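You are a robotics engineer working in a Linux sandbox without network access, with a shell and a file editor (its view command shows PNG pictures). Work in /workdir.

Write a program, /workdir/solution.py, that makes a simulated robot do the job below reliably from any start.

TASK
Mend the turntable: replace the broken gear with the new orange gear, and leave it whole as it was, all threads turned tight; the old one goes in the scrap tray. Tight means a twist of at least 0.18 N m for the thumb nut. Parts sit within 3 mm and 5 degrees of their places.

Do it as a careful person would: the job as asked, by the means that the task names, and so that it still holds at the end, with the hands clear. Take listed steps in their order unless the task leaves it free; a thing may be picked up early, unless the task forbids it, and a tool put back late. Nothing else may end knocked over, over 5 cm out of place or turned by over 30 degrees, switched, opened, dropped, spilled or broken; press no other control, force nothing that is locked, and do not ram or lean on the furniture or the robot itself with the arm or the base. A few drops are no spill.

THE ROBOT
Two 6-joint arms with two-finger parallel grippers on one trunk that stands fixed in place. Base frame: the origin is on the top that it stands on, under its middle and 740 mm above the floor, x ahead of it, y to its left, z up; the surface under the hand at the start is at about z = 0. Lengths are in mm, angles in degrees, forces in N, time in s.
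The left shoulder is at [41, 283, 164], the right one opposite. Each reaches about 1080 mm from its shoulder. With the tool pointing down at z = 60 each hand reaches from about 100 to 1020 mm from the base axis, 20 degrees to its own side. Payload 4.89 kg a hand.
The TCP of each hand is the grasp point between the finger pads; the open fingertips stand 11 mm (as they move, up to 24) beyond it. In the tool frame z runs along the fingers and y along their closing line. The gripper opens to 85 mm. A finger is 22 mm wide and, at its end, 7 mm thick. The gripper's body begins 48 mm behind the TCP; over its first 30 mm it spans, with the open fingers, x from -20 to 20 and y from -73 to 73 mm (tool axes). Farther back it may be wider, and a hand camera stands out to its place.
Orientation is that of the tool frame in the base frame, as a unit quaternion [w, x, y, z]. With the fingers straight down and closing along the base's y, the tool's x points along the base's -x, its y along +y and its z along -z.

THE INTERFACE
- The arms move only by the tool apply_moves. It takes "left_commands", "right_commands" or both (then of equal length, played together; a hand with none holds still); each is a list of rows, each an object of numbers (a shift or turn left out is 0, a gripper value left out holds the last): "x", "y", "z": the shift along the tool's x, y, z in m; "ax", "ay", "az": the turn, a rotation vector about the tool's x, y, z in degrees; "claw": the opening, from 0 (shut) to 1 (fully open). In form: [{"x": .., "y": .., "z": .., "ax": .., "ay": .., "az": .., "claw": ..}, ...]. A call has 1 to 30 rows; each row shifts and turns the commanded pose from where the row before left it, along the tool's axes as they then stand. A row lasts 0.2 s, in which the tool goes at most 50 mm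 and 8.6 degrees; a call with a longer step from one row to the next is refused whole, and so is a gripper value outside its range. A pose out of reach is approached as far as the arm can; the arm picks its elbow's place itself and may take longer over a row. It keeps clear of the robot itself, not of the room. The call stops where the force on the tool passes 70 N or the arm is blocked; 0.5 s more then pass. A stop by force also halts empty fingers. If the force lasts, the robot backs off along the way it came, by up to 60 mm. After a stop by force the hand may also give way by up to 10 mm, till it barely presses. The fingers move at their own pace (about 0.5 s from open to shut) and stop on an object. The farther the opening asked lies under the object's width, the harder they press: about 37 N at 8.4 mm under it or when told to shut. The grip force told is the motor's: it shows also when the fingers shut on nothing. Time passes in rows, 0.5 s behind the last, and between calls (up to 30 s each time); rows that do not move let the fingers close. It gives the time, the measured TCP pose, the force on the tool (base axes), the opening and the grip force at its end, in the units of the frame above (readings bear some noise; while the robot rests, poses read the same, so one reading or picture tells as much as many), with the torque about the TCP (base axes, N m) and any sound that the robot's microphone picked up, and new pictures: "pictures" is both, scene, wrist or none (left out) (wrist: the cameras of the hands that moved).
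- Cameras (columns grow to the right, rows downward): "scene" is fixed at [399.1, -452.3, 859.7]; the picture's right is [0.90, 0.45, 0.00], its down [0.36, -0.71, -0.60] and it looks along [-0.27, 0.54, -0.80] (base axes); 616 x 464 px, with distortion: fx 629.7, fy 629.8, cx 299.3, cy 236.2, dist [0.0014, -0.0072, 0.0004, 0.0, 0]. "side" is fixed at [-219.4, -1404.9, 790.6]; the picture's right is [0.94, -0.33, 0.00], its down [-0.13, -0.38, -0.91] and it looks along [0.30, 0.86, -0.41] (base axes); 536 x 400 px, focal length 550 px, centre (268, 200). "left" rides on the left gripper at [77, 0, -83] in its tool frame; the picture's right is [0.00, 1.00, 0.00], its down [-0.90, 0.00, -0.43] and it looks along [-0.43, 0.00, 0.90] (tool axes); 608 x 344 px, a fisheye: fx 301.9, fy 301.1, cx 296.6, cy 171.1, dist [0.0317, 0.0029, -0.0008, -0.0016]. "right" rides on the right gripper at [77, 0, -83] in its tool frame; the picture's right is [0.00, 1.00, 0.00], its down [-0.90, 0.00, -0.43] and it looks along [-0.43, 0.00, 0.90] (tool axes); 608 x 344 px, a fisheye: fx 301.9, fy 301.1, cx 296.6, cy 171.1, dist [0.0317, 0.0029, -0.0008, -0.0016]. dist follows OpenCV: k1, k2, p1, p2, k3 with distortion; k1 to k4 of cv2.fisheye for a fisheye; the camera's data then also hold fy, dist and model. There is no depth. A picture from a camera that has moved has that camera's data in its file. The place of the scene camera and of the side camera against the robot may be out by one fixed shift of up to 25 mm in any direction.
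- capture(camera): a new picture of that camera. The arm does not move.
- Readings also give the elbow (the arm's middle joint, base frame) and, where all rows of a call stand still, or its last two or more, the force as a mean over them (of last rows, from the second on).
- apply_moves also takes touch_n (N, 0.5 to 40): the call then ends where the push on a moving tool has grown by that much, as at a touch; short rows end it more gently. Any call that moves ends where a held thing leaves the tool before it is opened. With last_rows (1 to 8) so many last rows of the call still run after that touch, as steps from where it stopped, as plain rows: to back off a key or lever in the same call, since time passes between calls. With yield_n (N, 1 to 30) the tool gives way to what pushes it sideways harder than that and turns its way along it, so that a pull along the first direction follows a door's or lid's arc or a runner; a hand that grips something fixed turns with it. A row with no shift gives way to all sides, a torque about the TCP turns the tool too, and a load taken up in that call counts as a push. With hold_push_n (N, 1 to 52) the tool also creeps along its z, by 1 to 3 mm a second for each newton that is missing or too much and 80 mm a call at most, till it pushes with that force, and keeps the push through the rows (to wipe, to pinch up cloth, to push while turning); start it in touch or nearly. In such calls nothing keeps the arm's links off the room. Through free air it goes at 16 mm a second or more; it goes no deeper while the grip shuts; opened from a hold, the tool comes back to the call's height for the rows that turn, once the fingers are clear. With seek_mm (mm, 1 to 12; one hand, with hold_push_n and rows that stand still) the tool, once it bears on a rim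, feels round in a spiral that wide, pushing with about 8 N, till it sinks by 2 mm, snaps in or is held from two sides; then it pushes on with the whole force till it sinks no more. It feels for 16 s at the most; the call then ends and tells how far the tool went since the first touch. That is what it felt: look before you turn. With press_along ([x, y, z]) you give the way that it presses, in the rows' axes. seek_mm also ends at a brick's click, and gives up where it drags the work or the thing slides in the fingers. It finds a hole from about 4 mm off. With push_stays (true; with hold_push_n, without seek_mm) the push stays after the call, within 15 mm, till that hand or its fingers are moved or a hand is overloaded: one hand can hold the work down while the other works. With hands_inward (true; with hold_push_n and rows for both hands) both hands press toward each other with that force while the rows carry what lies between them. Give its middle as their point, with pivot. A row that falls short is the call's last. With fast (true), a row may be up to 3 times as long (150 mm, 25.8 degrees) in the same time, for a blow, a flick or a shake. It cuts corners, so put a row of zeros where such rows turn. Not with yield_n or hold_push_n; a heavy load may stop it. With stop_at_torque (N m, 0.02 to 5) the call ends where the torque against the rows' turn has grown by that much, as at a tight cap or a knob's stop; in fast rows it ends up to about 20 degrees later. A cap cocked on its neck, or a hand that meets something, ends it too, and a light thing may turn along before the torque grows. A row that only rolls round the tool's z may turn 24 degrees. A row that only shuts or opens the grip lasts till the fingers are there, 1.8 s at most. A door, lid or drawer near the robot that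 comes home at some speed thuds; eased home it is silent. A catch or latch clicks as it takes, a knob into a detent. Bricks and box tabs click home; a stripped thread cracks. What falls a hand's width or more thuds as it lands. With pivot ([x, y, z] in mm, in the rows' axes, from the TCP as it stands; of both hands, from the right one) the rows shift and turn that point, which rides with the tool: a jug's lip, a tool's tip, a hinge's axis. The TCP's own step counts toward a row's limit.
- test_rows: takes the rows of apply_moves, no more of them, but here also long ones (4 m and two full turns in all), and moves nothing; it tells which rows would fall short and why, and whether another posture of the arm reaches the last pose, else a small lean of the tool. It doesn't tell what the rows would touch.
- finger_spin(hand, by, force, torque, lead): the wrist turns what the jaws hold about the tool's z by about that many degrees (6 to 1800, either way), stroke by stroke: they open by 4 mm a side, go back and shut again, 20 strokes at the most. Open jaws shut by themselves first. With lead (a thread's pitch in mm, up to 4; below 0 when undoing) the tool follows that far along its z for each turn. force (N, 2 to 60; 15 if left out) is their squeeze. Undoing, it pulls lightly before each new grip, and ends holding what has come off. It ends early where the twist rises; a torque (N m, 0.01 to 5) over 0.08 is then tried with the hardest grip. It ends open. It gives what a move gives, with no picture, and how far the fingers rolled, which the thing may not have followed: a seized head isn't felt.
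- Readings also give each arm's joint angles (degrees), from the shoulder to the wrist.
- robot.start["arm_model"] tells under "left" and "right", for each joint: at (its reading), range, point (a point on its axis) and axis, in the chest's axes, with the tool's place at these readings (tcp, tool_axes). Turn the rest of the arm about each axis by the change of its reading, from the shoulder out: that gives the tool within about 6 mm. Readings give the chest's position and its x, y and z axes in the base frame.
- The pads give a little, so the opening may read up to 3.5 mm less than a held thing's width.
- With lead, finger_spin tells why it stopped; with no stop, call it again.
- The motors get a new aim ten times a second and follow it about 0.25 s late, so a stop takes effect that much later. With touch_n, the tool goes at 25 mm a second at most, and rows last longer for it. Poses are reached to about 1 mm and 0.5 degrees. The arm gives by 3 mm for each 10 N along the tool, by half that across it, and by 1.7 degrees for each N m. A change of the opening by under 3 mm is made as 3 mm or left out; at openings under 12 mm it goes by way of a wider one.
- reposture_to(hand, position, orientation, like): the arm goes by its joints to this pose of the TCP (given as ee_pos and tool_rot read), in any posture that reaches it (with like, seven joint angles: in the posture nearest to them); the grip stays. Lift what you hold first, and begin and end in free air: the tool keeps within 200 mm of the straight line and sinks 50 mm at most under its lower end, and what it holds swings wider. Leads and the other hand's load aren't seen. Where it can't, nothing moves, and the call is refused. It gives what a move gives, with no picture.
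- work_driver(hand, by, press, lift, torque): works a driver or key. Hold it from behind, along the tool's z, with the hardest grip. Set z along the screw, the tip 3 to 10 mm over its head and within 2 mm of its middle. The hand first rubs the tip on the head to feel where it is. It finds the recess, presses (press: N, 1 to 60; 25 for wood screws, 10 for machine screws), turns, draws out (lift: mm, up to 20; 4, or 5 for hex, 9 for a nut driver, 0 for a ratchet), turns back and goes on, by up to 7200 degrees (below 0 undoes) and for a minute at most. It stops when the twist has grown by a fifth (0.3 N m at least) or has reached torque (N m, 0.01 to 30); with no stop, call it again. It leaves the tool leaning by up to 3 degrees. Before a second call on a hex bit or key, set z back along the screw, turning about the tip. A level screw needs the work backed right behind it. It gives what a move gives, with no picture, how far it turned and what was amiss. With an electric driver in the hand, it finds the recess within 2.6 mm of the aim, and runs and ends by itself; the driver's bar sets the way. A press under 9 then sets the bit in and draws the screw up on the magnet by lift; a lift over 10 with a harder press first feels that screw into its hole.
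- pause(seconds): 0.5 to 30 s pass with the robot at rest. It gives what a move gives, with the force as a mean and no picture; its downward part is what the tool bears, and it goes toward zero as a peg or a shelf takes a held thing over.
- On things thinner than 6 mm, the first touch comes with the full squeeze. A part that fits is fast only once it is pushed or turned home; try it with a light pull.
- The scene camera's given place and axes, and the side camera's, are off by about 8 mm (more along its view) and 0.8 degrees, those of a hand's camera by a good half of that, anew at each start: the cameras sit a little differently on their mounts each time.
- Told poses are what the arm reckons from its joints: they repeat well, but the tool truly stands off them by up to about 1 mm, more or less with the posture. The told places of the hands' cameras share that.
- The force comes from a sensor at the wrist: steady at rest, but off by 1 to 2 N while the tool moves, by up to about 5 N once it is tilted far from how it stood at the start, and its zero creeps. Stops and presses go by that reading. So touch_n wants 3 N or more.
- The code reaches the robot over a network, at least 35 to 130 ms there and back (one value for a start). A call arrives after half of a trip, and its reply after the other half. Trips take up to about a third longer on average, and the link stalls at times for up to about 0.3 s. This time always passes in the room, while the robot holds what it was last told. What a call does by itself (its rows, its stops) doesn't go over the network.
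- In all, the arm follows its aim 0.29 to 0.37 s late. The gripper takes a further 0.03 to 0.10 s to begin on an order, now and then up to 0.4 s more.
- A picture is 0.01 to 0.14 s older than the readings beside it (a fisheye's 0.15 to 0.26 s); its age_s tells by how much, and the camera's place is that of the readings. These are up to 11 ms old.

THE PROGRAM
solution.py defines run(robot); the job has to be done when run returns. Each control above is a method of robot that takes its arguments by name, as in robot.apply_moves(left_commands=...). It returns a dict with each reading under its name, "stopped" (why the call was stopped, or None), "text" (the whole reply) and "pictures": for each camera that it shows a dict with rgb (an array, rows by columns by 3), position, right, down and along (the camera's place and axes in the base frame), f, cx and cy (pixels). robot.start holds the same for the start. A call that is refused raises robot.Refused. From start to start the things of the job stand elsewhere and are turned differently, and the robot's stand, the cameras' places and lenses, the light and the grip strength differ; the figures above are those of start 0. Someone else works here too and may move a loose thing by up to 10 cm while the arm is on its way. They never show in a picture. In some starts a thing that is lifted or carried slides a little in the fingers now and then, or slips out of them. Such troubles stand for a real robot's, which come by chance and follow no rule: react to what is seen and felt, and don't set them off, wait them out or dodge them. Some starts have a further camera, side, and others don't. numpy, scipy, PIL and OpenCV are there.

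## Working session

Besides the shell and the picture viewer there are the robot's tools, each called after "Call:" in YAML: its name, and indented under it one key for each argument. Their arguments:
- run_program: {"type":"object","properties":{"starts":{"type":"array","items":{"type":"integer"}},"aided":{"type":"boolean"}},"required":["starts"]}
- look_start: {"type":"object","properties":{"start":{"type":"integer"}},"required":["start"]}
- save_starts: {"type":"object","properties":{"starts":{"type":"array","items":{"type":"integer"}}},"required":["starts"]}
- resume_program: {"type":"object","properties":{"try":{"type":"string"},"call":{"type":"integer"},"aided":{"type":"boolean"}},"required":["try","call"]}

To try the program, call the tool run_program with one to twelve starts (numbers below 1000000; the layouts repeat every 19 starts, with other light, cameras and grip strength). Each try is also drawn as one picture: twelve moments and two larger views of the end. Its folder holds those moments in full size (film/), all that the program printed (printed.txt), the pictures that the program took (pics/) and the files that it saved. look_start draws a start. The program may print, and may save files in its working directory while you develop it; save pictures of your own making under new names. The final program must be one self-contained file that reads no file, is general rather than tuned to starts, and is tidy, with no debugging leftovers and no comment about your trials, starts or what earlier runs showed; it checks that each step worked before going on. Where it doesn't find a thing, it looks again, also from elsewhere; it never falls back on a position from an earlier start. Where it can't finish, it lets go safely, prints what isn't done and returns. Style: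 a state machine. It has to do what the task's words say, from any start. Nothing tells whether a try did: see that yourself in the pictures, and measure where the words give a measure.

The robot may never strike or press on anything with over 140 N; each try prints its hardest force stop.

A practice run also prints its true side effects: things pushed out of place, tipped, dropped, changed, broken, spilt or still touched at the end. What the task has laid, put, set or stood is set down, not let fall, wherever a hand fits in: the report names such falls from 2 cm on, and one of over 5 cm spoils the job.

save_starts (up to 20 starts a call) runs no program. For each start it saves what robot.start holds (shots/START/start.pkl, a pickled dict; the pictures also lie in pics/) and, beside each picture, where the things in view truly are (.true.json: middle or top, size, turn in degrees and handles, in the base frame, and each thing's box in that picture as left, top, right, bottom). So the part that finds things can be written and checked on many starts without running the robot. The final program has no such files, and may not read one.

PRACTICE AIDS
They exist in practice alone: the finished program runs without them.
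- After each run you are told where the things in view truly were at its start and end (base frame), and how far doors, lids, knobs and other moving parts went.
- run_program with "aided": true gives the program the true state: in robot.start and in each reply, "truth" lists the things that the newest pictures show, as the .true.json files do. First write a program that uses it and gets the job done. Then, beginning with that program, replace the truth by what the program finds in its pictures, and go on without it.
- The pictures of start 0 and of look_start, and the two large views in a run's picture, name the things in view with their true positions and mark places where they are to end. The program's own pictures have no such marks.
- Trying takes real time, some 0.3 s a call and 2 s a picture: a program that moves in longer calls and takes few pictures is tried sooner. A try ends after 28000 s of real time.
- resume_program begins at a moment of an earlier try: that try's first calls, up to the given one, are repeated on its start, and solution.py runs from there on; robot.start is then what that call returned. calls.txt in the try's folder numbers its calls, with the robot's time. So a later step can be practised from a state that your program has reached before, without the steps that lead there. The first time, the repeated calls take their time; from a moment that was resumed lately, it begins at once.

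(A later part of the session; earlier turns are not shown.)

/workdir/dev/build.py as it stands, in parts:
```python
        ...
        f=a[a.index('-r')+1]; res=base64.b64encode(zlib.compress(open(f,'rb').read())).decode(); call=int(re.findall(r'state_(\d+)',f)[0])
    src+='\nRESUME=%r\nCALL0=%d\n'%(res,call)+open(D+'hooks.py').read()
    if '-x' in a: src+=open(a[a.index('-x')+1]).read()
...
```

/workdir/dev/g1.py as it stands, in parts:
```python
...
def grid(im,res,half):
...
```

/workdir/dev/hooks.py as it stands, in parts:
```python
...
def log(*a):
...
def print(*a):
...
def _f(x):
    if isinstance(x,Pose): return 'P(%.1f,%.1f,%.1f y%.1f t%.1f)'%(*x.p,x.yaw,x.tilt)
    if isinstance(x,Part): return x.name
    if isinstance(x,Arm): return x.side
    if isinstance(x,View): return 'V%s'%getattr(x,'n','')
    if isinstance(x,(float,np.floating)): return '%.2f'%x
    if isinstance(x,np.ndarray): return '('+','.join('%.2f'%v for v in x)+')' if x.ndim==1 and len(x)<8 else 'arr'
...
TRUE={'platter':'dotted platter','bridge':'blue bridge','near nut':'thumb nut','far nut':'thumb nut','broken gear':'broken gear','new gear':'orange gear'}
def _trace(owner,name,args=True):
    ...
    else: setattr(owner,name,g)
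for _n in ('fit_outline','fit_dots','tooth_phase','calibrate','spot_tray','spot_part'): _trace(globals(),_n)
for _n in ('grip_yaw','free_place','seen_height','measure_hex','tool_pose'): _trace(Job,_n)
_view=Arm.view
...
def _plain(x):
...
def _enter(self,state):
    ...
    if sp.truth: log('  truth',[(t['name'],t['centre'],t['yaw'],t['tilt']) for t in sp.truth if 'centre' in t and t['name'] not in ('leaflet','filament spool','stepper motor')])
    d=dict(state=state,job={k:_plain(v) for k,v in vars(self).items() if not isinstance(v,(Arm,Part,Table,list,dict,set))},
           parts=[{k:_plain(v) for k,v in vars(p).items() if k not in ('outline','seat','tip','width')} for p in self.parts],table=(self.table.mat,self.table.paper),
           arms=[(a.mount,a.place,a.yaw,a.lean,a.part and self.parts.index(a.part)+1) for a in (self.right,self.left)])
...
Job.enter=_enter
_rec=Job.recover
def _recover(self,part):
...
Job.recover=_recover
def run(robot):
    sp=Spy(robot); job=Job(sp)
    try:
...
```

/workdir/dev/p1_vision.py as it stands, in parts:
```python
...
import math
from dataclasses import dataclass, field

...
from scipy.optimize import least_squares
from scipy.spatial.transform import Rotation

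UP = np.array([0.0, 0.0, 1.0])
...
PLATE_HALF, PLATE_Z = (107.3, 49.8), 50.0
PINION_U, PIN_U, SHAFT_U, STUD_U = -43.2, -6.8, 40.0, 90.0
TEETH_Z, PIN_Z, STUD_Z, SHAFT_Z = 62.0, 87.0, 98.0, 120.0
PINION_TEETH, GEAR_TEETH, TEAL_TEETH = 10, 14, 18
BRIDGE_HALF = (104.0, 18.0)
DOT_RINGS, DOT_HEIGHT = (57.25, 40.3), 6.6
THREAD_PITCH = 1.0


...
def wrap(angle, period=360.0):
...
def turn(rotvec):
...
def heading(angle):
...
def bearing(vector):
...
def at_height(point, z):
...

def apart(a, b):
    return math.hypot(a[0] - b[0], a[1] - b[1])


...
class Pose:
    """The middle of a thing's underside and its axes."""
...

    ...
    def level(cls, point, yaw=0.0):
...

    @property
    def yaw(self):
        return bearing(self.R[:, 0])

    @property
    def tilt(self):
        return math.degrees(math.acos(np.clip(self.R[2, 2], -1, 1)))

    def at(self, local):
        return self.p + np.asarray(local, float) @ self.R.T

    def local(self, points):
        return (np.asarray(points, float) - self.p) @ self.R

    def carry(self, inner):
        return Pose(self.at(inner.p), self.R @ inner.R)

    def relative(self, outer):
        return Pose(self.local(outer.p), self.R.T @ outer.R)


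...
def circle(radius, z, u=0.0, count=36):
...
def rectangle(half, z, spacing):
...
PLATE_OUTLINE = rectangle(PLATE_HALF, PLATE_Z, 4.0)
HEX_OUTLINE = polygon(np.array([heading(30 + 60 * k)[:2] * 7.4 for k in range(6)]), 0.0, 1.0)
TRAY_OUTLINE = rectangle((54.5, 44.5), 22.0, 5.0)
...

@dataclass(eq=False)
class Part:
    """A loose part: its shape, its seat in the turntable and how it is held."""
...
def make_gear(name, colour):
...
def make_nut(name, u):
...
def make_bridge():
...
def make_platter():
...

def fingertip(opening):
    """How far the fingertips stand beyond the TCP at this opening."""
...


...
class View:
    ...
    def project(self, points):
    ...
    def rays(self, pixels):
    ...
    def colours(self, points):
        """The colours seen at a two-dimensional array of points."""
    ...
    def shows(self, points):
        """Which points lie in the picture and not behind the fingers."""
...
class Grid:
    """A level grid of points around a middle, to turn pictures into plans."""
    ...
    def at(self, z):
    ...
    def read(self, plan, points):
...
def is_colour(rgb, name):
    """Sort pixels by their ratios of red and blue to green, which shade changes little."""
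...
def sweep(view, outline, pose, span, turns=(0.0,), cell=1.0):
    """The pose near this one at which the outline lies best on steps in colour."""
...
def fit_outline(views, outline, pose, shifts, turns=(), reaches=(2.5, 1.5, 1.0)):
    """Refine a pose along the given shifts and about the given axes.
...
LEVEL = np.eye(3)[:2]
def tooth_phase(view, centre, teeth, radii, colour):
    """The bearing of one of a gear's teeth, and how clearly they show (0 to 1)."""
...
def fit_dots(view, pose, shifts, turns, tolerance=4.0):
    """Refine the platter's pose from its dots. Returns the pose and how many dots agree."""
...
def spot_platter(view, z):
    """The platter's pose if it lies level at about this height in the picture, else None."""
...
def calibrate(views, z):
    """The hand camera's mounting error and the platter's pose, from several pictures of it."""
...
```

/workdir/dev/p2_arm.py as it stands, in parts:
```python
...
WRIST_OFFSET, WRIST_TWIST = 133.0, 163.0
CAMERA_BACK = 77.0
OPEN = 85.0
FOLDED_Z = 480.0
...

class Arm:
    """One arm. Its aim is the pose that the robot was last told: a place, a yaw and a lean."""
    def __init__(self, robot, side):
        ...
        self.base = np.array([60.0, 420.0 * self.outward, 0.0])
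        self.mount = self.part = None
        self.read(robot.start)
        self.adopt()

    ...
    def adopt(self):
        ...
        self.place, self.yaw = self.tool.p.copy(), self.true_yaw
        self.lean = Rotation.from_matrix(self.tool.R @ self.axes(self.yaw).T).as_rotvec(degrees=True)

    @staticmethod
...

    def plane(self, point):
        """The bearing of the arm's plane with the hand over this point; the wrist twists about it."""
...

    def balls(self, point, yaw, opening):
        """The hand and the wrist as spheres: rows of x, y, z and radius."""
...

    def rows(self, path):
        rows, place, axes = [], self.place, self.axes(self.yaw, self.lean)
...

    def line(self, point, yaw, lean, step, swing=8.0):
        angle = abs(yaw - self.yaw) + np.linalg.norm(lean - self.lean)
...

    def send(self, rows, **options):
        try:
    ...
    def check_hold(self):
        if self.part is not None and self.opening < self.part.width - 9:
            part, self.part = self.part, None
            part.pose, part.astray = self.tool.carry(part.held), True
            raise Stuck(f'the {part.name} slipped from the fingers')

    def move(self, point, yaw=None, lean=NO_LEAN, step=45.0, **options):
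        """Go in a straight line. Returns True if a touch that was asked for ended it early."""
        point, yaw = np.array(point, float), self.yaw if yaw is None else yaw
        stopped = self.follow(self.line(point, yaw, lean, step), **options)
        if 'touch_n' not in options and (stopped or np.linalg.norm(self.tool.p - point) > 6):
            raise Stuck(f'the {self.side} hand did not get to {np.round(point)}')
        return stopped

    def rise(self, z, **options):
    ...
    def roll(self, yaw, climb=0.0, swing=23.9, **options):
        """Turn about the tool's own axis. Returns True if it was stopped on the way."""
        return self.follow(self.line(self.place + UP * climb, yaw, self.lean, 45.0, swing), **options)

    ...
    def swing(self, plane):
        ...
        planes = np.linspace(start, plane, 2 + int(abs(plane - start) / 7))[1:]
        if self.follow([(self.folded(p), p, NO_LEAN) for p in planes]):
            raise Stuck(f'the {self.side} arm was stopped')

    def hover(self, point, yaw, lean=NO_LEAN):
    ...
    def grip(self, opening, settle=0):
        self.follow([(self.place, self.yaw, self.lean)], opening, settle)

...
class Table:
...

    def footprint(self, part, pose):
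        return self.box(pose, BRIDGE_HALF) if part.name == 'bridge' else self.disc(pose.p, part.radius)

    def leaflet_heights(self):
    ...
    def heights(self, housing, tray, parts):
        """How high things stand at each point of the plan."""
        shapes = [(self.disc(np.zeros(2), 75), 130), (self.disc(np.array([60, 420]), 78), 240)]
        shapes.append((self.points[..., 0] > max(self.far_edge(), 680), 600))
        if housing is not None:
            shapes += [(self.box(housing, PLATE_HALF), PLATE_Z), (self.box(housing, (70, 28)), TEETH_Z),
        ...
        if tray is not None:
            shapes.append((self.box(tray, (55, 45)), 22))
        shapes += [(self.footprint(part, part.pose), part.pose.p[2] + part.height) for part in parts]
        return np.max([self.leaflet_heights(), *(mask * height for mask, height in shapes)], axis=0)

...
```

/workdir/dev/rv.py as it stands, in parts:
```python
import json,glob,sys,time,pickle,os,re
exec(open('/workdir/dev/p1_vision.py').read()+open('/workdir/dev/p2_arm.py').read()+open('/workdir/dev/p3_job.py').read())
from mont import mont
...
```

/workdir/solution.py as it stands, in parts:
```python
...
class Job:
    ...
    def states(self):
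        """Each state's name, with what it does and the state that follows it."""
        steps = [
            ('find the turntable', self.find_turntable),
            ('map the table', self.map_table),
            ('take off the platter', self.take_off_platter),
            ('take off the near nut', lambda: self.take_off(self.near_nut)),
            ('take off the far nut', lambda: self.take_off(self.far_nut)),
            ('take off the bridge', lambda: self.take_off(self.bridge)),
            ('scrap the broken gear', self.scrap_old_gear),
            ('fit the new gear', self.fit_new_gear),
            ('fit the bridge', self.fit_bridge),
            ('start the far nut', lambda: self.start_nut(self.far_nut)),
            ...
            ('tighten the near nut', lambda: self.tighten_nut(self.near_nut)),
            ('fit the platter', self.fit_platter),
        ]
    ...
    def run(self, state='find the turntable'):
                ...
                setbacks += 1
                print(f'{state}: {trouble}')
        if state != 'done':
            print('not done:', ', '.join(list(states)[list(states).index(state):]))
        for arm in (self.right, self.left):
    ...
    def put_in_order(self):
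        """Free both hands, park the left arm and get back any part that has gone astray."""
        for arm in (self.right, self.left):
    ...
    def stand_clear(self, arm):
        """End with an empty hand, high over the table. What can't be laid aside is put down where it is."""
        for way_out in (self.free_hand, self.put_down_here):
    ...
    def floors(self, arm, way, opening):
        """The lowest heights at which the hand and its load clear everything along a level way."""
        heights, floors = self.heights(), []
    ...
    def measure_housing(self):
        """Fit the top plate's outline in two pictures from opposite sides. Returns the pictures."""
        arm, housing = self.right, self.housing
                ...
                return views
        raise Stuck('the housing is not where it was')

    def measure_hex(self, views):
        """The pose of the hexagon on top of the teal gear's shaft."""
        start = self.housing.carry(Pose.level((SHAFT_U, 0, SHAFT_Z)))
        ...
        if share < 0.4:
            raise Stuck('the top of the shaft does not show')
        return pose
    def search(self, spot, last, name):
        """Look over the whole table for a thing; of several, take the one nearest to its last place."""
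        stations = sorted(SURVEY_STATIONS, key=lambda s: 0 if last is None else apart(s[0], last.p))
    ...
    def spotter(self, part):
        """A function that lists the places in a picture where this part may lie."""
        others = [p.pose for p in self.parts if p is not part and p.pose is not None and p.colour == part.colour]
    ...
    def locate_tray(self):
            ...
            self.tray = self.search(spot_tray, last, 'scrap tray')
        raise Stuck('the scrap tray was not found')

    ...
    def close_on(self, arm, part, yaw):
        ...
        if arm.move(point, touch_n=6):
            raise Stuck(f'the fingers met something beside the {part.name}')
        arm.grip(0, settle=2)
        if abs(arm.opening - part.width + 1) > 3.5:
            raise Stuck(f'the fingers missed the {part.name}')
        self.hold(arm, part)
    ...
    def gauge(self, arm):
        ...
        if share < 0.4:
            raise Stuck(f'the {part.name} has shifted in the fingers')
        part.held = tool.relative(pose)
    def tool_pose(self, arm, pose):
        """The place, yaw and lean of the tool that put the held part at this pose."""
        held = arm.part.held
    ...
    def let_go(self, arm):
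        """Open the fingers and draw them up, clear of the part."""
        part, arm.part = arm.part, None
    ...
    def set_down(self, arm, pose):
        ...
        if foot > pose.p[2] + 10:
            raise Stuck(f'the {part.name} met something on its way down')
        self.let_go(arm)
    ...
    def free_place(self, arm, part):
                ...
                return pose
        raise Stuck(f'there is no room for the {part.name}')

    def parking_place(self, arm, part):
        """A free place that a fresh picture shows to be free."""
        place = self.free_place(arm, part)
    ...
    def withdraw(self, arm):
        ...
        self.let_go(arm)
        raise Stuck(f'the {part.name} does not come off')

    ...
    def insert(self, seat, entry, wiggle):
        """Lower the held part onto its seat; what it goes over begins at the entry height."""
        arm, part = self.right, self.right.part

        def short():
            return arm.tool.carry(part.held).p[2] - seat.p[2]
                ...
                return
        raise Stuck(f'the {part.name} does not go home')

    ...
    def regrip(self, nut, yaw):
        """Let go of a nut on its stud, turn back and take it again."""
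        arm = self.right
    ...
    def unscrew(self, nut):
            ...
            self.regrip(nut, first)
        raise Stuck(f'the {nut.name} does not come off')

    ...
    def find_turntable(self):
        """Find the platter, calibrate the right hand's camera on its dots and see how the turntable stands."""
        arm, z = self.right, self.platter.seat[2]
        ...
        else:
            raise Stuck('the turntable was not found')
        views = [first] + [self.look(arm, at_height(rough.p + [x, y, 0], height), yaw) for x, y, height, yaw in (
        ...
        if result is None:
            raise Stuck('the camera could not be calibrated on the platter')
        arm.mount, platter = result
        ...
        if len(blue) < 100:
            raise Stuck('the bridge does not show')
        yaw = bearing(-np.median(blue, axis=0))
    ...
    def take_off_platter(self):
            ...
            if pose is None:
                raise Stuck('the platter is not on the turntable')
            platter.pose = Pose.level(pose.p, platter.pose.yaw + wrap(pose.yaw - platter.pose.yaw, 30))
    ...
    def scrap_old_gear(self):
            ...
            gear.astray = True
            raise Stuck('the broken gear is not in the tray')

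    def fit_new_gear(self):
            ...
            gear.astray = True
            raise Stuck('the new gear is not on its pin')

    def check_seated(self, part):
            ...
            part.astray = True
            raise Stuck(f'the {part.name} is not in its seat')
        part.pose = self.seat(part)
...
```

View /workdir/pics/v.png

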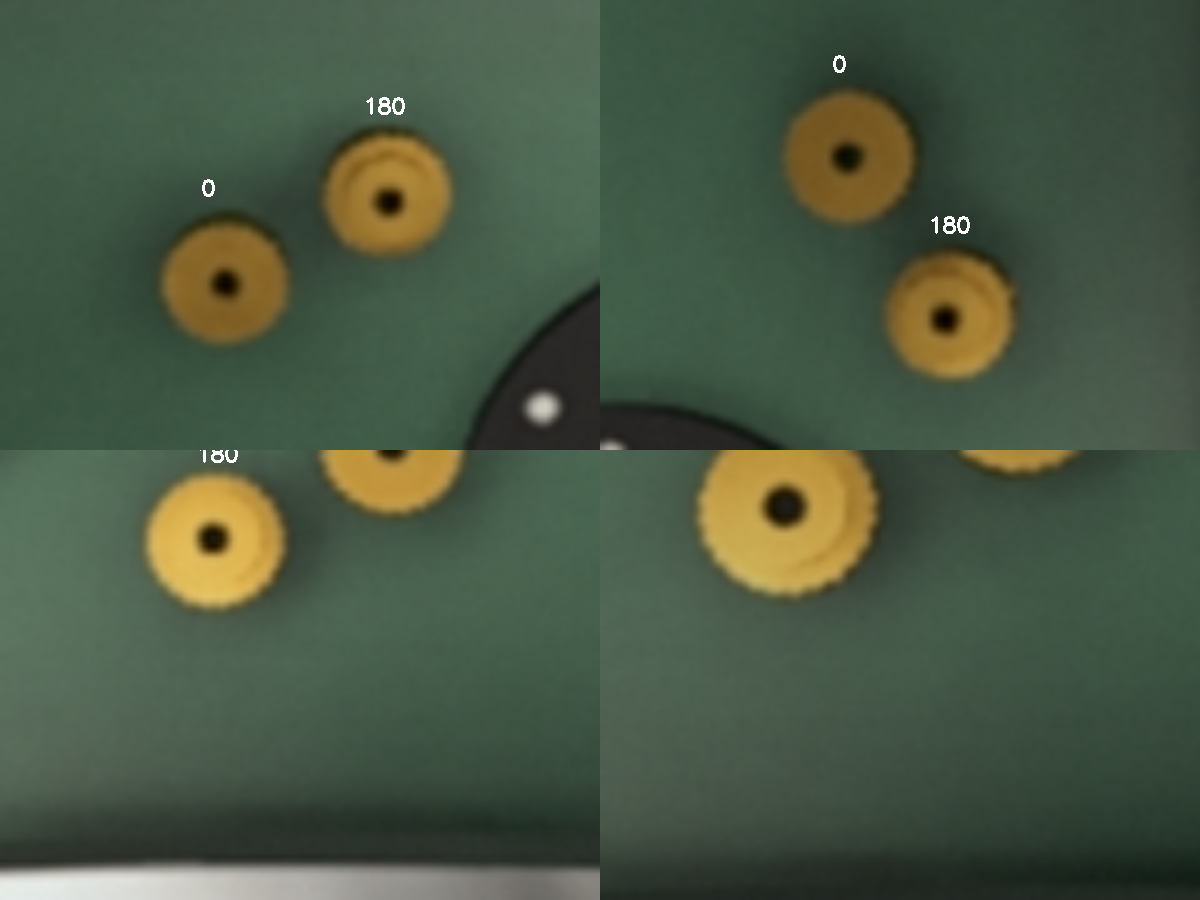

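```bash
cd /workdir/dev
cat > t.py <<'E'
from rv import *
P={'platter':make_platter(),'bridge':make_bridge(),'near nut':make_nut('n',0),'far nut':make_nut('n',0),'new gear':make_gear('g','orange')}
TR={'platter':('dotted platter',12.5),'bridge':('blue bridge',4.5),'near nut':('thumb nut',8),'far nut':('thumb nut',8),'new gear':('orange gear',13)}
out={}; keep=[]
for run in sorted(glob.glob('/workdir/runs/010_*')):
    run=run.split('/')[-1]
    ns=[r[0] for r in records(run) if r[7]]
    for n,v in runviews(run,ns).items():
        name,p,R=v.held; part=P[name]; pose=v.tool.carry(Pose(p,R))
        t=min(tr(v,TR[name][0]),key=lambda t:np.linalg.norm(np.array(t['centre'])-pose.p)); true=np.array(t['centre'])-UP*TR[name][1]
        if name=='platter': fits=[fit_dots(v,pose,np.eye(3),UP,8.)]; fits=[(f[0],f[1]/12) for f in fits]
        else: fits=[fit_outline([v],part.outline,Pose(pose.p-UP*d,pose.R),np.eye(3),UP if name=='bridge' else ()) for d in (0,3,6)]
        f,s=max(fits,key=lambda f:f[1])
        out.setdefault(name[-4:],[]).append('%s:%.0f|%.1f,%.1f,%.1f s%.2f'%(run[9:],pose.p[2]-true[2],*((f.p-pose.p)@v.tool.R),s))
        keep.append((v,name,pose,true))
for k,o in out.items(): print(k,'  '.join(o))
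for v,*_ in keep: v.truth=None
pickle.dump(keep,open('gauge.pkl','wb'))
ims=[overlay(v,[(P[name].outline,pose)],1) for v,name,pose,true in keep[:5:1] if name!='near nut']
vs=runviews('010_start1',range(175,200)); ims+=[overlay(v,(),1) for v in list(vs.values())[:3]][1:]
cv2.imwrite('/workdir/pics/v.png',np.vstack([np.hstack(ims[i:i+2]) for i in (0,2,4)]))
E
python3 t.py
```

```text
gear 1:-0|0.6,-0.1,-1.3 s0.92  11:0|-0.1,0.1,-0.7 s0.94  12:-0|0.5,0.1,-0.6 s0.94  15:-1|0.7,0.0,-1.1 s0.90  16:0|1.0,0.2,-1.1 s0.92  17:-0|1.6,0.1,-2.2 s1.00  18:-0|1.1,0.0,-1.6 s0.96  2:0|0.8,0.1,-1.3 s0.94  4:-0|1.1,0.0,-1.1 s0.96  5:1|-0.2,-0.1,-0.6 s0.92  6:0|1.0,-0.1,-1.5 s0.94  9:0|0.3,0.1,-1.2 s0.92
idge 1:0|1.1,0.1,-1.8 s0.78  11:1|-0.7,0.0,0.0 s0.82  12:0|-0.4,0.0,-0.4 s0.76  15:0|0.3,0.1,-0.2 s0.82  16:0|-0.2,0.1,-0.4 s0.79  17:0|-0.5,0.1,-0.3 s0.78  18:-0|-0.7,0.0,-0.1 s0.80  2:-0|-0.7,0.1,-0.5 s0.79  4:-0|-0.8,0.1,-0.0 s0.78  5:-0|-0.2,0.0,-0.4 s0.86  6:-1|0.1,-0.1,-1.1 s0.83  9:5|0.6,0.1,4.4 s0.78  9:1|-0.6,0.1,0.0 s0.76
 nut 1:-1|-0.2,-0.2,0.4 s0.96  1:0|-0.1,-0.1,-0.3 s0.98  11:-1|0.1,0.1,-0.3 s0.98  11:0|0.0,-0.0,-0.3 s0.98  12:0|-1.0,0.3,0.2 s0.92  12:-1|-0.5,0.1,0.3 s0.88  15:-0|0.2,0.0,-0.3 s0.98  15:-0|-0.2,-0.0,-0.3 s1.00  16:1|-0.2,0.0,0.3 s0.83  16:3|-0.1,0.1,2.9 s0.89  17:-1|-0.7,0.2,4.7 s0.56  18:-1|-0.7,-0.0,0.4 s0.98  18:-1|1.3,0.2,-1.0 s0.87  2:-0|-1.3,-0.1,1.1 s0.94  2:-0|-1.1,-0.0,0.6 s0.88  4:-0|-0.2,-0.2,0.9 s0.92  4:0|0.2,0.0,-0.2 s0.87  5:0|-0.4,-0.1,0.3 s0.98  5:-0|-0.1,0.0,-0.6 s1.00  6:-1|0.0,-0.0,-0.5 s0.92  6:-0|0.1,0.0,-0.3 s0.90  9:-0|-0.5,-0.1,0.3 s0.94  9:-1|-0.3,0.2,-0.9 s0.94
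tter 1:0|0.1,-0.1,-0.1 s1.58  11:0|-0.0,-0.0,0.1 s1.33  12:-0|0.2,0.1,-0.3 s1.33  15:-0|0.2,0.0,-0.0 s1.33  16:1|-0.1,0.0,0.9 s1.50  18:-0|0.2,0.0,-0.3 s1.42  2:-0|-0.2,0.1,-0.3 s1.33  4:0|-0.2,0.0,-0.1 s1.50  5:0|-0.2,-0.1,-0.4 s1.50  6:0|0.3,-0.2,-0.1 s1.42  9:-1|0.1,-0.1,-0.3 s1.33
```

View /workdir/pics/v.png

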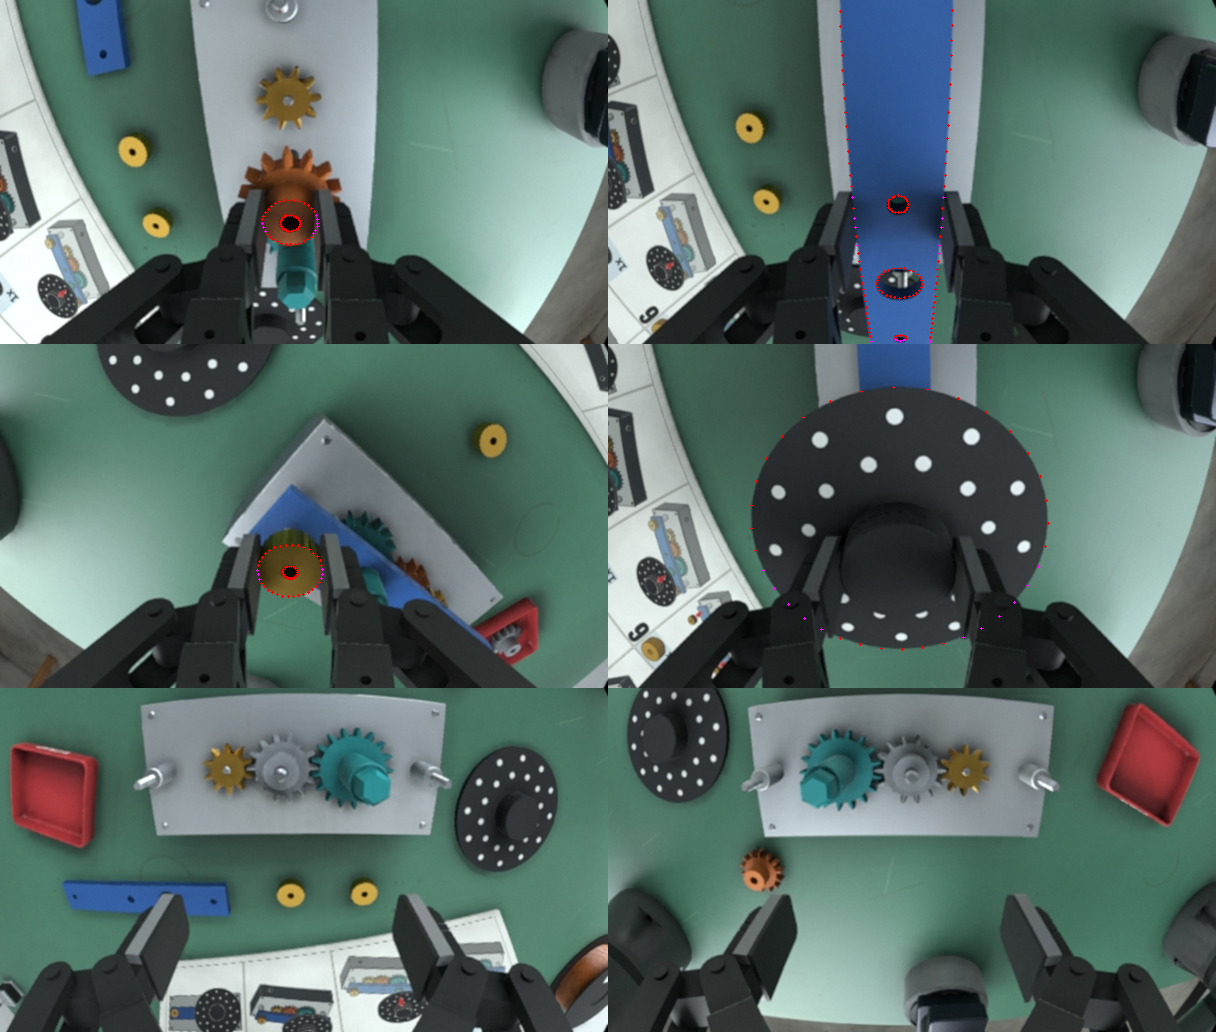

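```bash
cd /workdir/dev && cat > ed.py <<'E'
def sub(f, pairs):
    s=open(f).read()
    for a,b in pairs:
        assert s.count(a)==1,(f,a[:70],s.count(a))
        s=s.replace(a,b)
    open(f,'w').write(s)
def cut(f,a,b,new):
    s=open(f).read(); i=s.index(a); j=s.index(b,i) if b else len(s)
    open(f,'w').write(s[:i]+new+s[j:])
E
python3 - <<'E'
from ed import *
f='p1_vision.py'
cut(f,'@dataclass(eq=False)\nclass Part','def fingertip','''# A solid is an array of points whose convex hull it is.

def cylinder(radius, bottom, top, u=0.0):
    return np.vstack([circle(radius, bottom, u, 24)[:, :3], circle(radius, top, u, 24)[:, :3], [u, 0, bottom]])


def block(half, bottom, top):
    return np.array([(x, y, z) for x in np.linspace(-half[0], half[0], 15) for y in (-half[1], 0, half[1])
                     for z in (bottom, top)])


@dataclass(eq=False)
class Part:
    """A loose part: its shape (widest solid first), its seat in the turntable and how it is gripped.

    The fingers take it where it is `width` across, with their tips `tip` above its underside.
    """
    name: str
    colour: str
    solids: tuple
    outline: np.ndarray
    seat: tuple
    width: float
    tip: float
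    pose: Pose = None
    held: Pose = None
    astray: bool = False

    def __post_init__(self):
        self.points = np.vstack(self.solids)
        self.radius, self.height = self.points[:, 0].max(), self.points[:, 2].max()
        self.waist = UP * (self.solids[0][:, 2].min() + self.solids[0][:, 2].max()) / 2


def make_gear(name, colour):
    outline = np.vstack([circle(11.1, 26.0), circle(4.0, 26.0, count=24)])
    return Part(name, colour, (cylinder(23.0, 0, 12), cylinder(11.0, 12, 26)), outline,
                (PIN_U, 0.0, PLATE_Z), 22.0, 14.0)


def make_nut(name, u):
    outline = np.vstack([circle(12.8, 16.0), circle(3.0, 16.0, count=20)])
    return Part(name, 'brass', (cylinder(13.0, 4, 16), cylinder(9.0, 0, 4)), outline, (u, 0.0, 86.0), 26.0, 2.0)


def make_bridge():
    holes = [circle(r, 9.0, u, n) for r, u, n in
             ((3.3, -STUD_U, 12), (4.0, PIN_U, 20), (11.0, SHAFT_U, 28), (3.3, STUD_U, 12))]
    outline = np.vstack([rectangle(BRIDGE_HALF, 9.0, 5.0), *holes])
    return Part('bridge', 'blue', (block(BRIDGE_HALF, 0, 9),), outline, (0.0, 0.0, 77.0), 36.0, 1.2)


def make_platter():
    return Part('platter', 'black', (cylinder(68.0, 0, 7), cylinder(23.0, 7, 25)), circle(68.0, 7.0),
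                (SHAFT_U, 0.0, 107.0), 46.0, 10.0)


''')
sub(f,[("from dataclasses import dataclass, field","from dataclasses import dataclass")])
open(f,'a').write('''

# ---------------------------------------------------------------- parts that lie anyhow

class Silhouette:
    """The patches of a part's colour in a picture, without those of known things of the same colour."""

    def __init__(self, view, part, lookalikes):
        self.view, self.part = view, part
        pixels = np.moveaxis(np.indices(view.rgb.shape[1::-1], float), 0, -1).swapaxes(0, 1)
        unsure = (~view.shows(view.camera.p + view.rays(pixels) * 400)).astype(np.uint8)
        for solid in lookalikes:
            cv2.fillConvexPoly(unsure, cv2.convexHull(view.project(solid).round().astype(np.int32)), 1)
        self.unsure = ndimage.binary_dilation(unsure, iterations=3)
        mask = ndimage.binary_opening(is_colour(view.rgb, part.colour) & ~self.unsure)
        disc = cv2.getStructuringElement(cv2.MORPH_ELLIPSE, (11, 11) if 'gear' in part.name else (3, 3))
        self.mask = ndimage.binary_fill_holes(cv2.morphologyEx(mask.astype(np.uint8), cv2.MORPH_CLOSE, disc))
        self.eye = self.distance = self.rim = None

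    def covers(self, points):
        pixels = self.view.project(points)
        return ndimage.map_coordinates(self.mask, [pixels[..., 1], pixels[..., 0]], order=0)

    def flat(self, points):
        local = self.eye.local(points)
        return local[:, :2] * self.distance / local[:, 2:]

    def face(self, middle):
        """Trace the rim of the patches around a point, as seen in a plane across the line of sight."""
        camera = self.view.camera
        sight = middle - camera.p
        self.distance = np.linalg.norm(sight)
        self.eye = Pose(camera.p, Rotation.align_vectors([sight], [UP])[0].as_matrix())
        sure = ~ndimage.binary_dilation(self.unsure, iterations=2)
        rims = [np.zeros((0, 2))]
        for contour in cv2.findContours(self.mask.astype(np.uint8), cv2.RETR_EXTERNAL, cv2.CHAIN_APPROX_NONE)[0]:
            pixels = contour[:, 0]
            rim = self.flat(camera.p + self.view.rays(pixels.astype(float)))
            if len(rim) > 20 and np.linalg.norm(rim.mean(0)) < self.part.radius + 10:
                rims.append(rim[sure[pixels[:, 1], pixels[:, 0]]][::1 + len(rim) // 100])
        self.rim = np.vstack(rims)

    def misses(self, pose):
        """How far each point of the rim lies outside the part at this pose."""
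        gaps = []
        for solid in self.part.solids:
            hull = cv2.convexHull(self.flat(pose.at(solid)).astype(np.float32), returnPoints=False)[:, 0]
            corners = self.flat(pose.at(solid[hull]))
            normals = (np.roll(corners, -1, axis=0) - corners)[:, ::-1] * [1, -1]
            normals /= np.linalg.norm(normals, axis=1, keepdims=True) + 1e-9
            gaps.append((self.rim @ normals.T - (corners * normals).sum(1)).max(1))
        return np.min(gaps, axis=0) + 0.4


def carve(silhouettes, near, span):
    """The middle of the largest lump of space that most silhouettes cover, or None."""
    space = np.stack([Grid(near[:2], span, 3.0).at(z) for z in np.arange(2, 135, 3.0)])
    votes = sum(silhouette.covers(space).astype(int) for silhouette in silhouettes)
    for needed in range(len(silhouettes), 1, -1):
        labels, count = ndimage.label(votes >= needed)
        sizes = np.bincount(labels.ravel())[1:]
        if count and sizes.max() >= 80:
            return space[labels == sizes.argmax() + 1].mean(0)
    return None


def fit_silhouettes(silhouettes, part, middle):
    """The pose at which a part casts these silhouettes, and the share of their rims that it explains."""
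    for silhouette in silhouettes:
        silhouette.face(middle)
    if sum(len(silhouette.rim) for silhouette in silhouettes) < 40:
        return None, 0.0

    def posed(x, axes):
        axes = turn(x[3:]) @ axes
        return Pose(middle + x[:3] - axes @ part.waist, axes)

    def misses(x, axes):
        pose = posed(x, axes)
        sunk = min(pose.at(part.points)[:, 2].min(), 0.0)
        return np.concatenate([*(silhouette.misses(pose) for silhouette in silhouettes), np.full(30, sunk), 0.002 * x])

    tilts = (0, 35) if part.radius > 50 else (0, 45, 90, 135, 180)
    starts = [turn(UP * yaw) @ turn([0, tilt, 0]) for tilt in tilts for yaw in range(0, 360, 45)]
    scale = np.array([1, 1, 1, *[57 / part.radius] * 3])
    fits = [(least_squares(misses, np.zeros(6), args=(axes,), loss='cauchy', f_scale=3.0, x_scale=3 * scale,
                           max_nfev=12), axes) for axes in starts]
    fits = [(least_squares(misses, fit.x, args=(axes,), loss='cauchy', f_scale=0.7, x_scale=scale, max_nfev=25), axes)
            for fit, axes in sorted(fits, key=lambda pair: pair[0].cost)[:12]]
    fit, axes = min(fits, key=lambda pair: pair[0].cost)
    return posed(fit.x, axes), np.mean(np.abs(fit.fun[:-36]) < 1.5)
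''')

f='p2_arm.py'
cut(f,'    def balls(','    def rows(','''    def balls(self, point, yaw, lean, opening):
        """The hand and the wrist as spheres: rows of x, y, z and radius."""
        tool, tip, half = Pose(point, self.axes(yaw, lean)), fingertip(opening), opening / 2
        hand = [(0, 0, -90, 42), (0, 0, -135, 45), (45, 0, -105, 20), (CAMERA_BACK, 0, -92, 28)]
        for s in (-1, 1):
            hand += [(-7, s * (half + 4), tip - 5, 5), (7, s * (half + 4), tip - 5, 5),
                     (0, s * (half + 8), tip - 24, 13), (0, s * (half + 18), tip - 48, 19), (0, s * 50, -65, 23)]
        hand = np.array(hand, float)
        hand[:, :3] = tool.at(hand[:, :3])
        joint = tool.at((0, 0, -242))
        out = heading(self.plane(joint) + 90 * self.outward)
        back = np.cross(out, tool.R[:, 2]) * self.outward
        back /= np.linalg.norm(back)
        wrist = [(*(joint + back * b + out * o), 60) for b, o in ((0, 0), (100, 0), (100, 75), (100, 140), (170, 130))]
        return np.vstack([hand, wrist])

''')
cut(f,'    def line(','    def send(','''    @property
    def aim(self):
        return self.place, self.yaw, self.lean

    @staticmethod
    def between(start, end, step, swing=8.0):
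        """Even steps from one (place, yaw, lean) to another."""
        angle = abs(end[1] - start[1]) + np.linalg.norm(end[2] - start[2])
        count = max(1, math.ceil(np.linalg.norm(end[0] - start[0]) / step), math.ceil(angle / swing))
        return [tuple(a + (b - a) * t for a, b in zip(start, end)) for t in np.arange(1, count + 1) / count]

    def way(self, point, yaw, lean):
        """A level way from the aim to over a point. The tool leans only at its ends."""
        there = at_height(point, self.place[2])
        stops = [self.aim, (self.place, self.yaw, NO_LEAN), (there, yaw, NO_LEAN), (there, yaw, lean)]
        if max(np.linalg.norm(self.lean), np.linalg.norm(lean)) < 5:
            del stops[1:3]
        return [self.aim] + [pose for start, end in zip(stops, stops[1:]) for pose in self.between(start, end, 28.0)]

''')
sub(f,[
("self.follow(self.line(point, yaw, lean, step), **options)","self.follow(self.between(self.aim, (point, yaw, lean), step), **options)"),
("self.follow(self.line(self.place + UP * climb, yaw, self.lean, 45.0, swing), **options)","self.follow(self.between(self.aim, (self.place + UP * climb, yaw, self.lean), 45.0, swing), **options)"),
("self.follow([(self.place, self.yaw, self.lean)], opening, settle)","self.follow([self.aim], opening, settle)"),
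("self.opening < self.part.width - 9","self.opening < self.gripped - 8"),
("self.mount = self.part = None\n","self.mount = self.part = None\n        self.gripped = 0.0\n"),
("""            shapes.append((self.box(tray, (55, 45)), 22))
        shapes += [(self.footprint(part, part.pose), part.pose.p[2] + part.height) for part in parts]
""","""            shapes += [(self.box(tray, (55, 45)), TRAY_FLOOR), (self.box(tray, (55, 45)) & ~self.box(tray, (46, 36)), 22)]
        for part in parts:
            solids = [part.pose.at(solid) for solid in part.solids]
            shapes += [(self.footprint(solid), solid[:, 2].max()) for solid in solids]
"""),
("""    def footprint(self, part, pose):
        return self.box(pose, BRIDGE_HALF) if part.name == 'bridge' else self.disc(pose.p, part.radius)
""","""    def footprint(self, solid):
        sides = ConvexHull(solid[:, :2]).equations
        return np.all(self.points[..., :2] @ sides[:, :2].T + sides[:, 2] <= 2, axis=-1)
"""),
])
sub('p1_vision.py',[("from scipy.spatial.transform","from scipy.spatial import ConvexHull\nfrom scipy.spatial.transform"),
("THREAD_PITCH = 1.0\n","THREAD_PITCH, THREAD_START = 1.0, 6.5\nTRAY_FLOOR = 4.0\n")])
E
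grep -n "self.line\|arm.line\|balls(" p2_arm.py p3_job.py | cut -c1-120
```

```text
p2_arm.py:68:    def balls(self, point, yaw, lean, opening):
p3_job.py:117:            balls = arm.balls(at_height(place, 0), yaw, opening)
p3_job.py:119:                balls = np.vstack([balls, self.load_balls(arm.part, Pose(at_height(place, 0), arm.axes(yaw
p3_job.py:125:        way = arm.line(point, yaw, NO_LEAN, 20.0, 15.0)
p3_job.py:136:        way = [(arm.place, arm.yaw, arm.lean)] + arm.line(at_height(point, arm.place[2]), yaw, lean, 25.0)
p3_job.py:148:    def load_balls(part, tool):
p3_job.py:163:        roomy = (point for point in points if self.table.clearance(heights, arm.balls(point, yaw, OPEN)) >
p3_job.py:277:        rooms = [self.table.clearance(heights, arm.balls(point, yaw, part.width + 20)) for yaw in yaws]
p3_job.py:353:            if table.clearance(heights, arm.balls(self.grip_point(part, pose), yaw, part.width + 20)) > 15
```

```bash
cd /workdir/dev && cat > p3_job.py <<'E'


# ---------------------------------------------------------------- getting about

SURVEY_Z, LOOK_Z = 380.0, 160.0
CARRY_GAP, EMPTY_GAP = 32.0, 60.0
SURVEY_STATIONS = (((230, -20), 0), ((230, 230), 0), ((330, -260), 0), ((400, 100), 0), ((250, 200), 150),
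                   ((300, -150), 150), ((330, 230), 60))
SPARE_OPENING = 18.0


@dataclass
class Grip:
    """Where the TCP stands and how the tool is turned to take a part, and the part's width there."""
    point: np.ndarray
    yaw: float
    lean: np.ndarray
    width: float


class Bench:
    """What is known of the things on the table, and how the hands get about over them."""

    def __init__(self, robot):
        self.right, self.left = Arm(robot, 'right'), Arm(robot, 'left')
        self.table = Table()
        self.housing = self.tray = None
        self.platter, self.bridge = make_platter(), make_bridge()
        self.near_nut, self.far_nut = self.nuts = make_nut('near nut', -STUD_U), make_nut('far nut', STUD_U)
        self.old_gear, self.new_gear = make_gear('broken gear', 'grey'), make_gear('new gear', 'orange')
        self.parts = [self.platter, *self.nuts, self.bridge, self.old_gear, self.new_gear]

    def seat(self, part, yaw=0.0):
        return self.housing.carry(Pose.level(part.seat, yaw))

    def is_seated(self, part):
        return part.pose is not None and apart(part.pose.p, self.seat(part).p) < 3 and part.pose.p[2] > PLATE_Z - 3

    def is_in_tray(self, point):
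        return self.tray is not None and np.all(np.abs(self.tray.local(point)) < (42, 32, 30))

    def heights(self, *ignored):
        lying = [p for p in self.parts if p.pose is not None and p not in (self.right.part, self.left.part, *ignored)]
        return self.table.heights(self.housing, self.tray, lying)

    @staticmethod
    def load_balls(part, tool):
        return np.column_stack([tool.carry(part.held).at(part.points), np.zeros(len(part.points))])

    def floors(self, arm, way, opening):
        """The lowest heights at which the hand and its load clear everything along a level way."""
        heights, floors = self.heights(), []
        for place, yaw, lean in way:
            balls, gap = arm.balls(at_height(place, 0), yaw, lean, opening), EMPTY_GAP
            if arm.part is not None:
                tool = Pose(at_height(place, 0), arm.axes(yaw, lean))
                balls, gap = np.vstack([balls, self.load_balls(arm.part, tool)]), CARRY_GAP
            floors.append(max(self.table.lift_needed(heights, balls, 13.0), gap - min(balls[:, 2] - balls[:, 3])))
        return np.minimum(floors, SURVEY_Z)

    def travel(self, arm, point, yaw, lean=NO_LEAN, opening=None, settle=0):
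        """Go to a point over whatever is in the way. A part is carried no higher than need be."""
        way = arm.way(point, yaw, lean)
        floors = ndimage.maximum_filter1d(self.floors(arm, way, max(arm.opening, opening or 0)), 3)
        direct = np.linspace(arm.place[2], point[2], len(way))
        if arm.part is not None:
            direct[1:-1] = 0
        steps = np.arange(len(way))
        levels = np.max(np.maximum(floors, direct) - 38.0 * np.abs(steps[:, None] - steps), axis=1)
        if levels[0] > arm.place[2] + 1:
            arm.rise(levels[0])
        path = [(at_height(place, z), yaw, lean) for (place, yaw, lean), z in zip(way[1:], levels[1:])]
        if levels[-1] > point[2] + 1:
            arm.glide(path, opening)
            arm.move(point, yaw, lean, settle=settle)
        else:
            arm.glide(path, opening, settle)

    def look(self, point, yaw):
        arm = self.right
        point = arm.within_reach(np.array(point, float))
        self.travel(arm, point, arm.allowed(point, yaw, near=yaw), opening=OPEN, settle=3)
        return arm.view()

    def look_at(self, target, yaw, z=LOOK_Z, ahead=40):
        """Look at a place with the TCP about this far ahead of it, from where the hand has room."""
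        arm, heights = self.right, self.heights()
        points = [arm.within_reach(at_height(target + heading(yaw) * shift, z + up))
                  for up in (0, 140) for shift in (ahead, 0, -ahead)]
        roomy = (point for point in points if self.table.clearance(heights, arm.balls(point, yaw, NO_LEAN, OPEN)) > 15)
        return self.look(next(roomy, points[-1]), yaw)

    def survey(self, station):
        view = self.look(at_height(station[0], SURVEY_Z), station[1])
        if self.housing is not None:
            self.table.note(view, self.housing)
        return view

    def along_bridge(self):
        return self.right.allowed(self.housing.p, self.housing.yaw, 180, near=self.right.plane(self.housing.p))

    @staticmethod
    def top_grip(part, pose, yaw):
        return Grip(pose.p + UP * (part.tip + fingertip(part.width)), yaw, NO_LEAN, part.width)

    def room(self, arm, heights, grip):
        return self.table.clearance(heights, arm.balls(grip.point, grip.yaw, grip.lean, grip.width + SPARE_OPENING))

    def best_grip(self, arm, part):
        """The grip from above that leaves the hand most room at an upright part."""
        point, heights = part.pose.p, self.heights(part)
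        liked = arm.allowed(point, self.housing.yaw, 180, near=arm.plane(point))
        if part is self.bridge:
            yaws = [arm.allowed(point, part.pose.yaw + liked - self.housing.yaw, near=liked)]
        else:
            yaws = [y for y in liked + np.arange(-180, 181, 15) if abs(y - arm.plane(point)) < WRIST_TWIST]
        return max((self.top_grip(part, part.pose, yaw) for yaw in yaws),
                   key=lambda grip: min(self.room(arm, heights, grip), 20) - 0.02 * abs(grip.yaw - liked))


# ---------------------------------------------------------------- finding things

class Finder(Bench):
    """Finds and measures things with the right hand's camera."""

    def measure_housing(self):
        """Fit the top plate's outline in two pictures from opposite sides. Returns the pictures."""
        arm, housing = self.right, self.housing
        across = arm.allowed(housing.p, housing.yaw - 90, 180, near=0)
        views = [self.look_at(housing.p, yaw, 172.0)
                 for yaw in sorted((across, across + 180), key=lambda yaw: abs(yaw - arm.yaw))]
        for span, swing, cell in ((4, 2, 1.0), (20, 12, 1.5), (110, 36, 2.5)):
            start = sweep(views[0], PLATE_OUTLINE, housing, span, np.arange(-swing, swing + 1, cell), cell)
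            pose, share = fit_outline(views, PLATE_OUTLINE, start, LEVEL, UP)
            if share > 0.5:
                for part in filter(self.is_seated, self.parts):
                    part.pose = pose.carry(housing.relative(part.pose))
                self.housing = pose
                return views if apart(pose.p, housing.p) < 25 else self.measure_housing()
        raise Stuck('the housing is not where it was')

    def measure_hex(self):
        """The pose of the hexagon on top of the teal gear's shaft."""
        views = self.measure_housing()
        start = self.housing.carry(Pose.level((SHAFT_U, 0, SHAFT_Z)))
        start = sweep(views[0], HEX_OUTLINE, start, 1.5, np.arange(-30, 30, 5), 0.5)
        pose, share = fit_outline(views, HEX_OUTLINE, start, LEVEL, UP, (1.2, 0.8))
        if share < 0.4:
            raise Stuck('the top of the shaft does not show')
        return pose

    def measure_mesh(self):
        """The yaw, against the housing, at which a gear on the pin meshes with its two neighbours."""
        housing = self.housing
        view = self.look_at(housing.at((PIN_U, -25, 0)), housing.yaw - 90, 150.0)
        offsets = []
        for u, teeth, radii, colour, facing in ((PINION_U, PINION_TEETH, (13, 15.5), 'brass', 0),
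                                                (SHAFT_U, TEAL_TEETH, (23.7, 26), 'teal', 180)):
            tooth, clarity = tooth_phase(view, housing.at((u, 0, TEETH_Z)), teeth, radii, colour)
            if clarity > 0.2:
                gap = wrap(tooth + 180 / teeth - housing.yaw - facing, 360 / teeth)
                offsets.append(np.exp(-1j * math.radians(gap * teeth)))
        return math.degrees(np.angle(sum(offsets))) / GEAR_TEETH

    def seen_height(self, part):
        """How far above its seat a part is seen. If it doesn't show there, it has gone astray."""
        views = self.measure_housing()
        seat = self.seat(part)
        fits = [fit_outline(views, part.outline, Pose(seat.p + UP * z, seat.R), UP) for z in (0, 3, 6, 12)]
        part.pose, share = max(fits, key=lambda fit: fit[1])
        if share < 0.33:
            raise lost(part, 'does not show in its place')
        return part.pose.p[2] - seat.p[2]

    def search(self, spot, last):
        """Look over the whole table for a thing; of several, take the one nearest to its last place."""
        for station in sorted(SURVEY_STATIONS, key=lambda s: 0 if last is None else apart(s[0], last.p)):
            view = self.survey(station)
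            found = spot(view, view.tool.p[:2], 520)
            if found:
                return min(found, key=lambda pose: 0 if last is None else apart(pose.p, last.p))
        return None

    def spotter(self, part):
        """A function that lists the places in a picture where this part may lie."""
        others = [p.pose for p in self.parts if p is not part and p.pose is not None and p.colour == part.colour]

        def spot(view, middle, span):
            return [pose for pose in spot_part(view, part, middle, span)
                    if all(apart(pose.p, other.p) > 20 for other in others)
                    and np.any(np.abs(self.housing.local(pose.p)[:2]) > PLATE_HALF)]
        return spot

    def locate(self, part):
        """Find an upright part on the mat exactly, from close above."""
        spot = self.spotter(part)
        part.pose = part.pose or self.search(spot, None)
        if part.pose is None:
            raise Stuck(f'the {part.name} was not found')
        for _ in range(4):
            last = part.pose
            view = self.look_at(last.p, self.best_grip(self.right, part).yaw - 90 * (part is self.bridge))
            found = spot(view, last.p[:2], 200)
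            if not found:
                part.pose = self.search(spot, last) or last
                if part.pose is last:
                    break
                continue
            pose, share = refine_part(view, part, min(found, key=lambda pose: apart(pose.p, last.p)))
            if part is self.platter:
                pose = Pose.level(pose.p, last.yaw + wrap(pose.yaw - last.yaw, 30))
            elif part is self.new_gear:
                pose = Pose.level(pose.p, tooth_phase(view, pose.p + UP * 9, GEAR_TEETH, (19, 22), 'orange')[0])
            part.pose = pose
            if apart(pose.p, last.p) < 15 and share > 0.45:
                return
        raise lost(part, 'does not lie as it was left')

    def locate_tray(self):
        """Find the tray exactly. Returns the picture."""
        for _ in range(4):
            if self.tray is not None:
                offset = self.tray.p - self.right.base
                view = self.look_at(self.tray.p, bearing(offset) + 180 * (np.linalg.norm(offset) < 260), 220.0)
                for pose in spot_tray(view, self.tray.p[:2], 220):
                    start = sweep(view, TRAY_OUTLINE, pose, 6, np.arange(-4, 4.5, 2), 1.5)
                    self.tray = fit_outline([view], TRAY_OUTLINE, start, LEVEL, UP)[0]
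                    return view
            self.tray = self.search(spot_tray, self.tray) or self.tray
        raise Stuck('the scrap tray was not found')

    def lookalikes(self, part):
        """The known solids that have this part's colour."""
        solids = [p.pose.at(solid) for p in self.parts for solid in p.solids
                  if p is not part and p.colour == part.colour and p.pose is not None]
        built_in = {'brass': [cylinder(17.0, PLATE_Z, TEETH_Z, PINION_U)],
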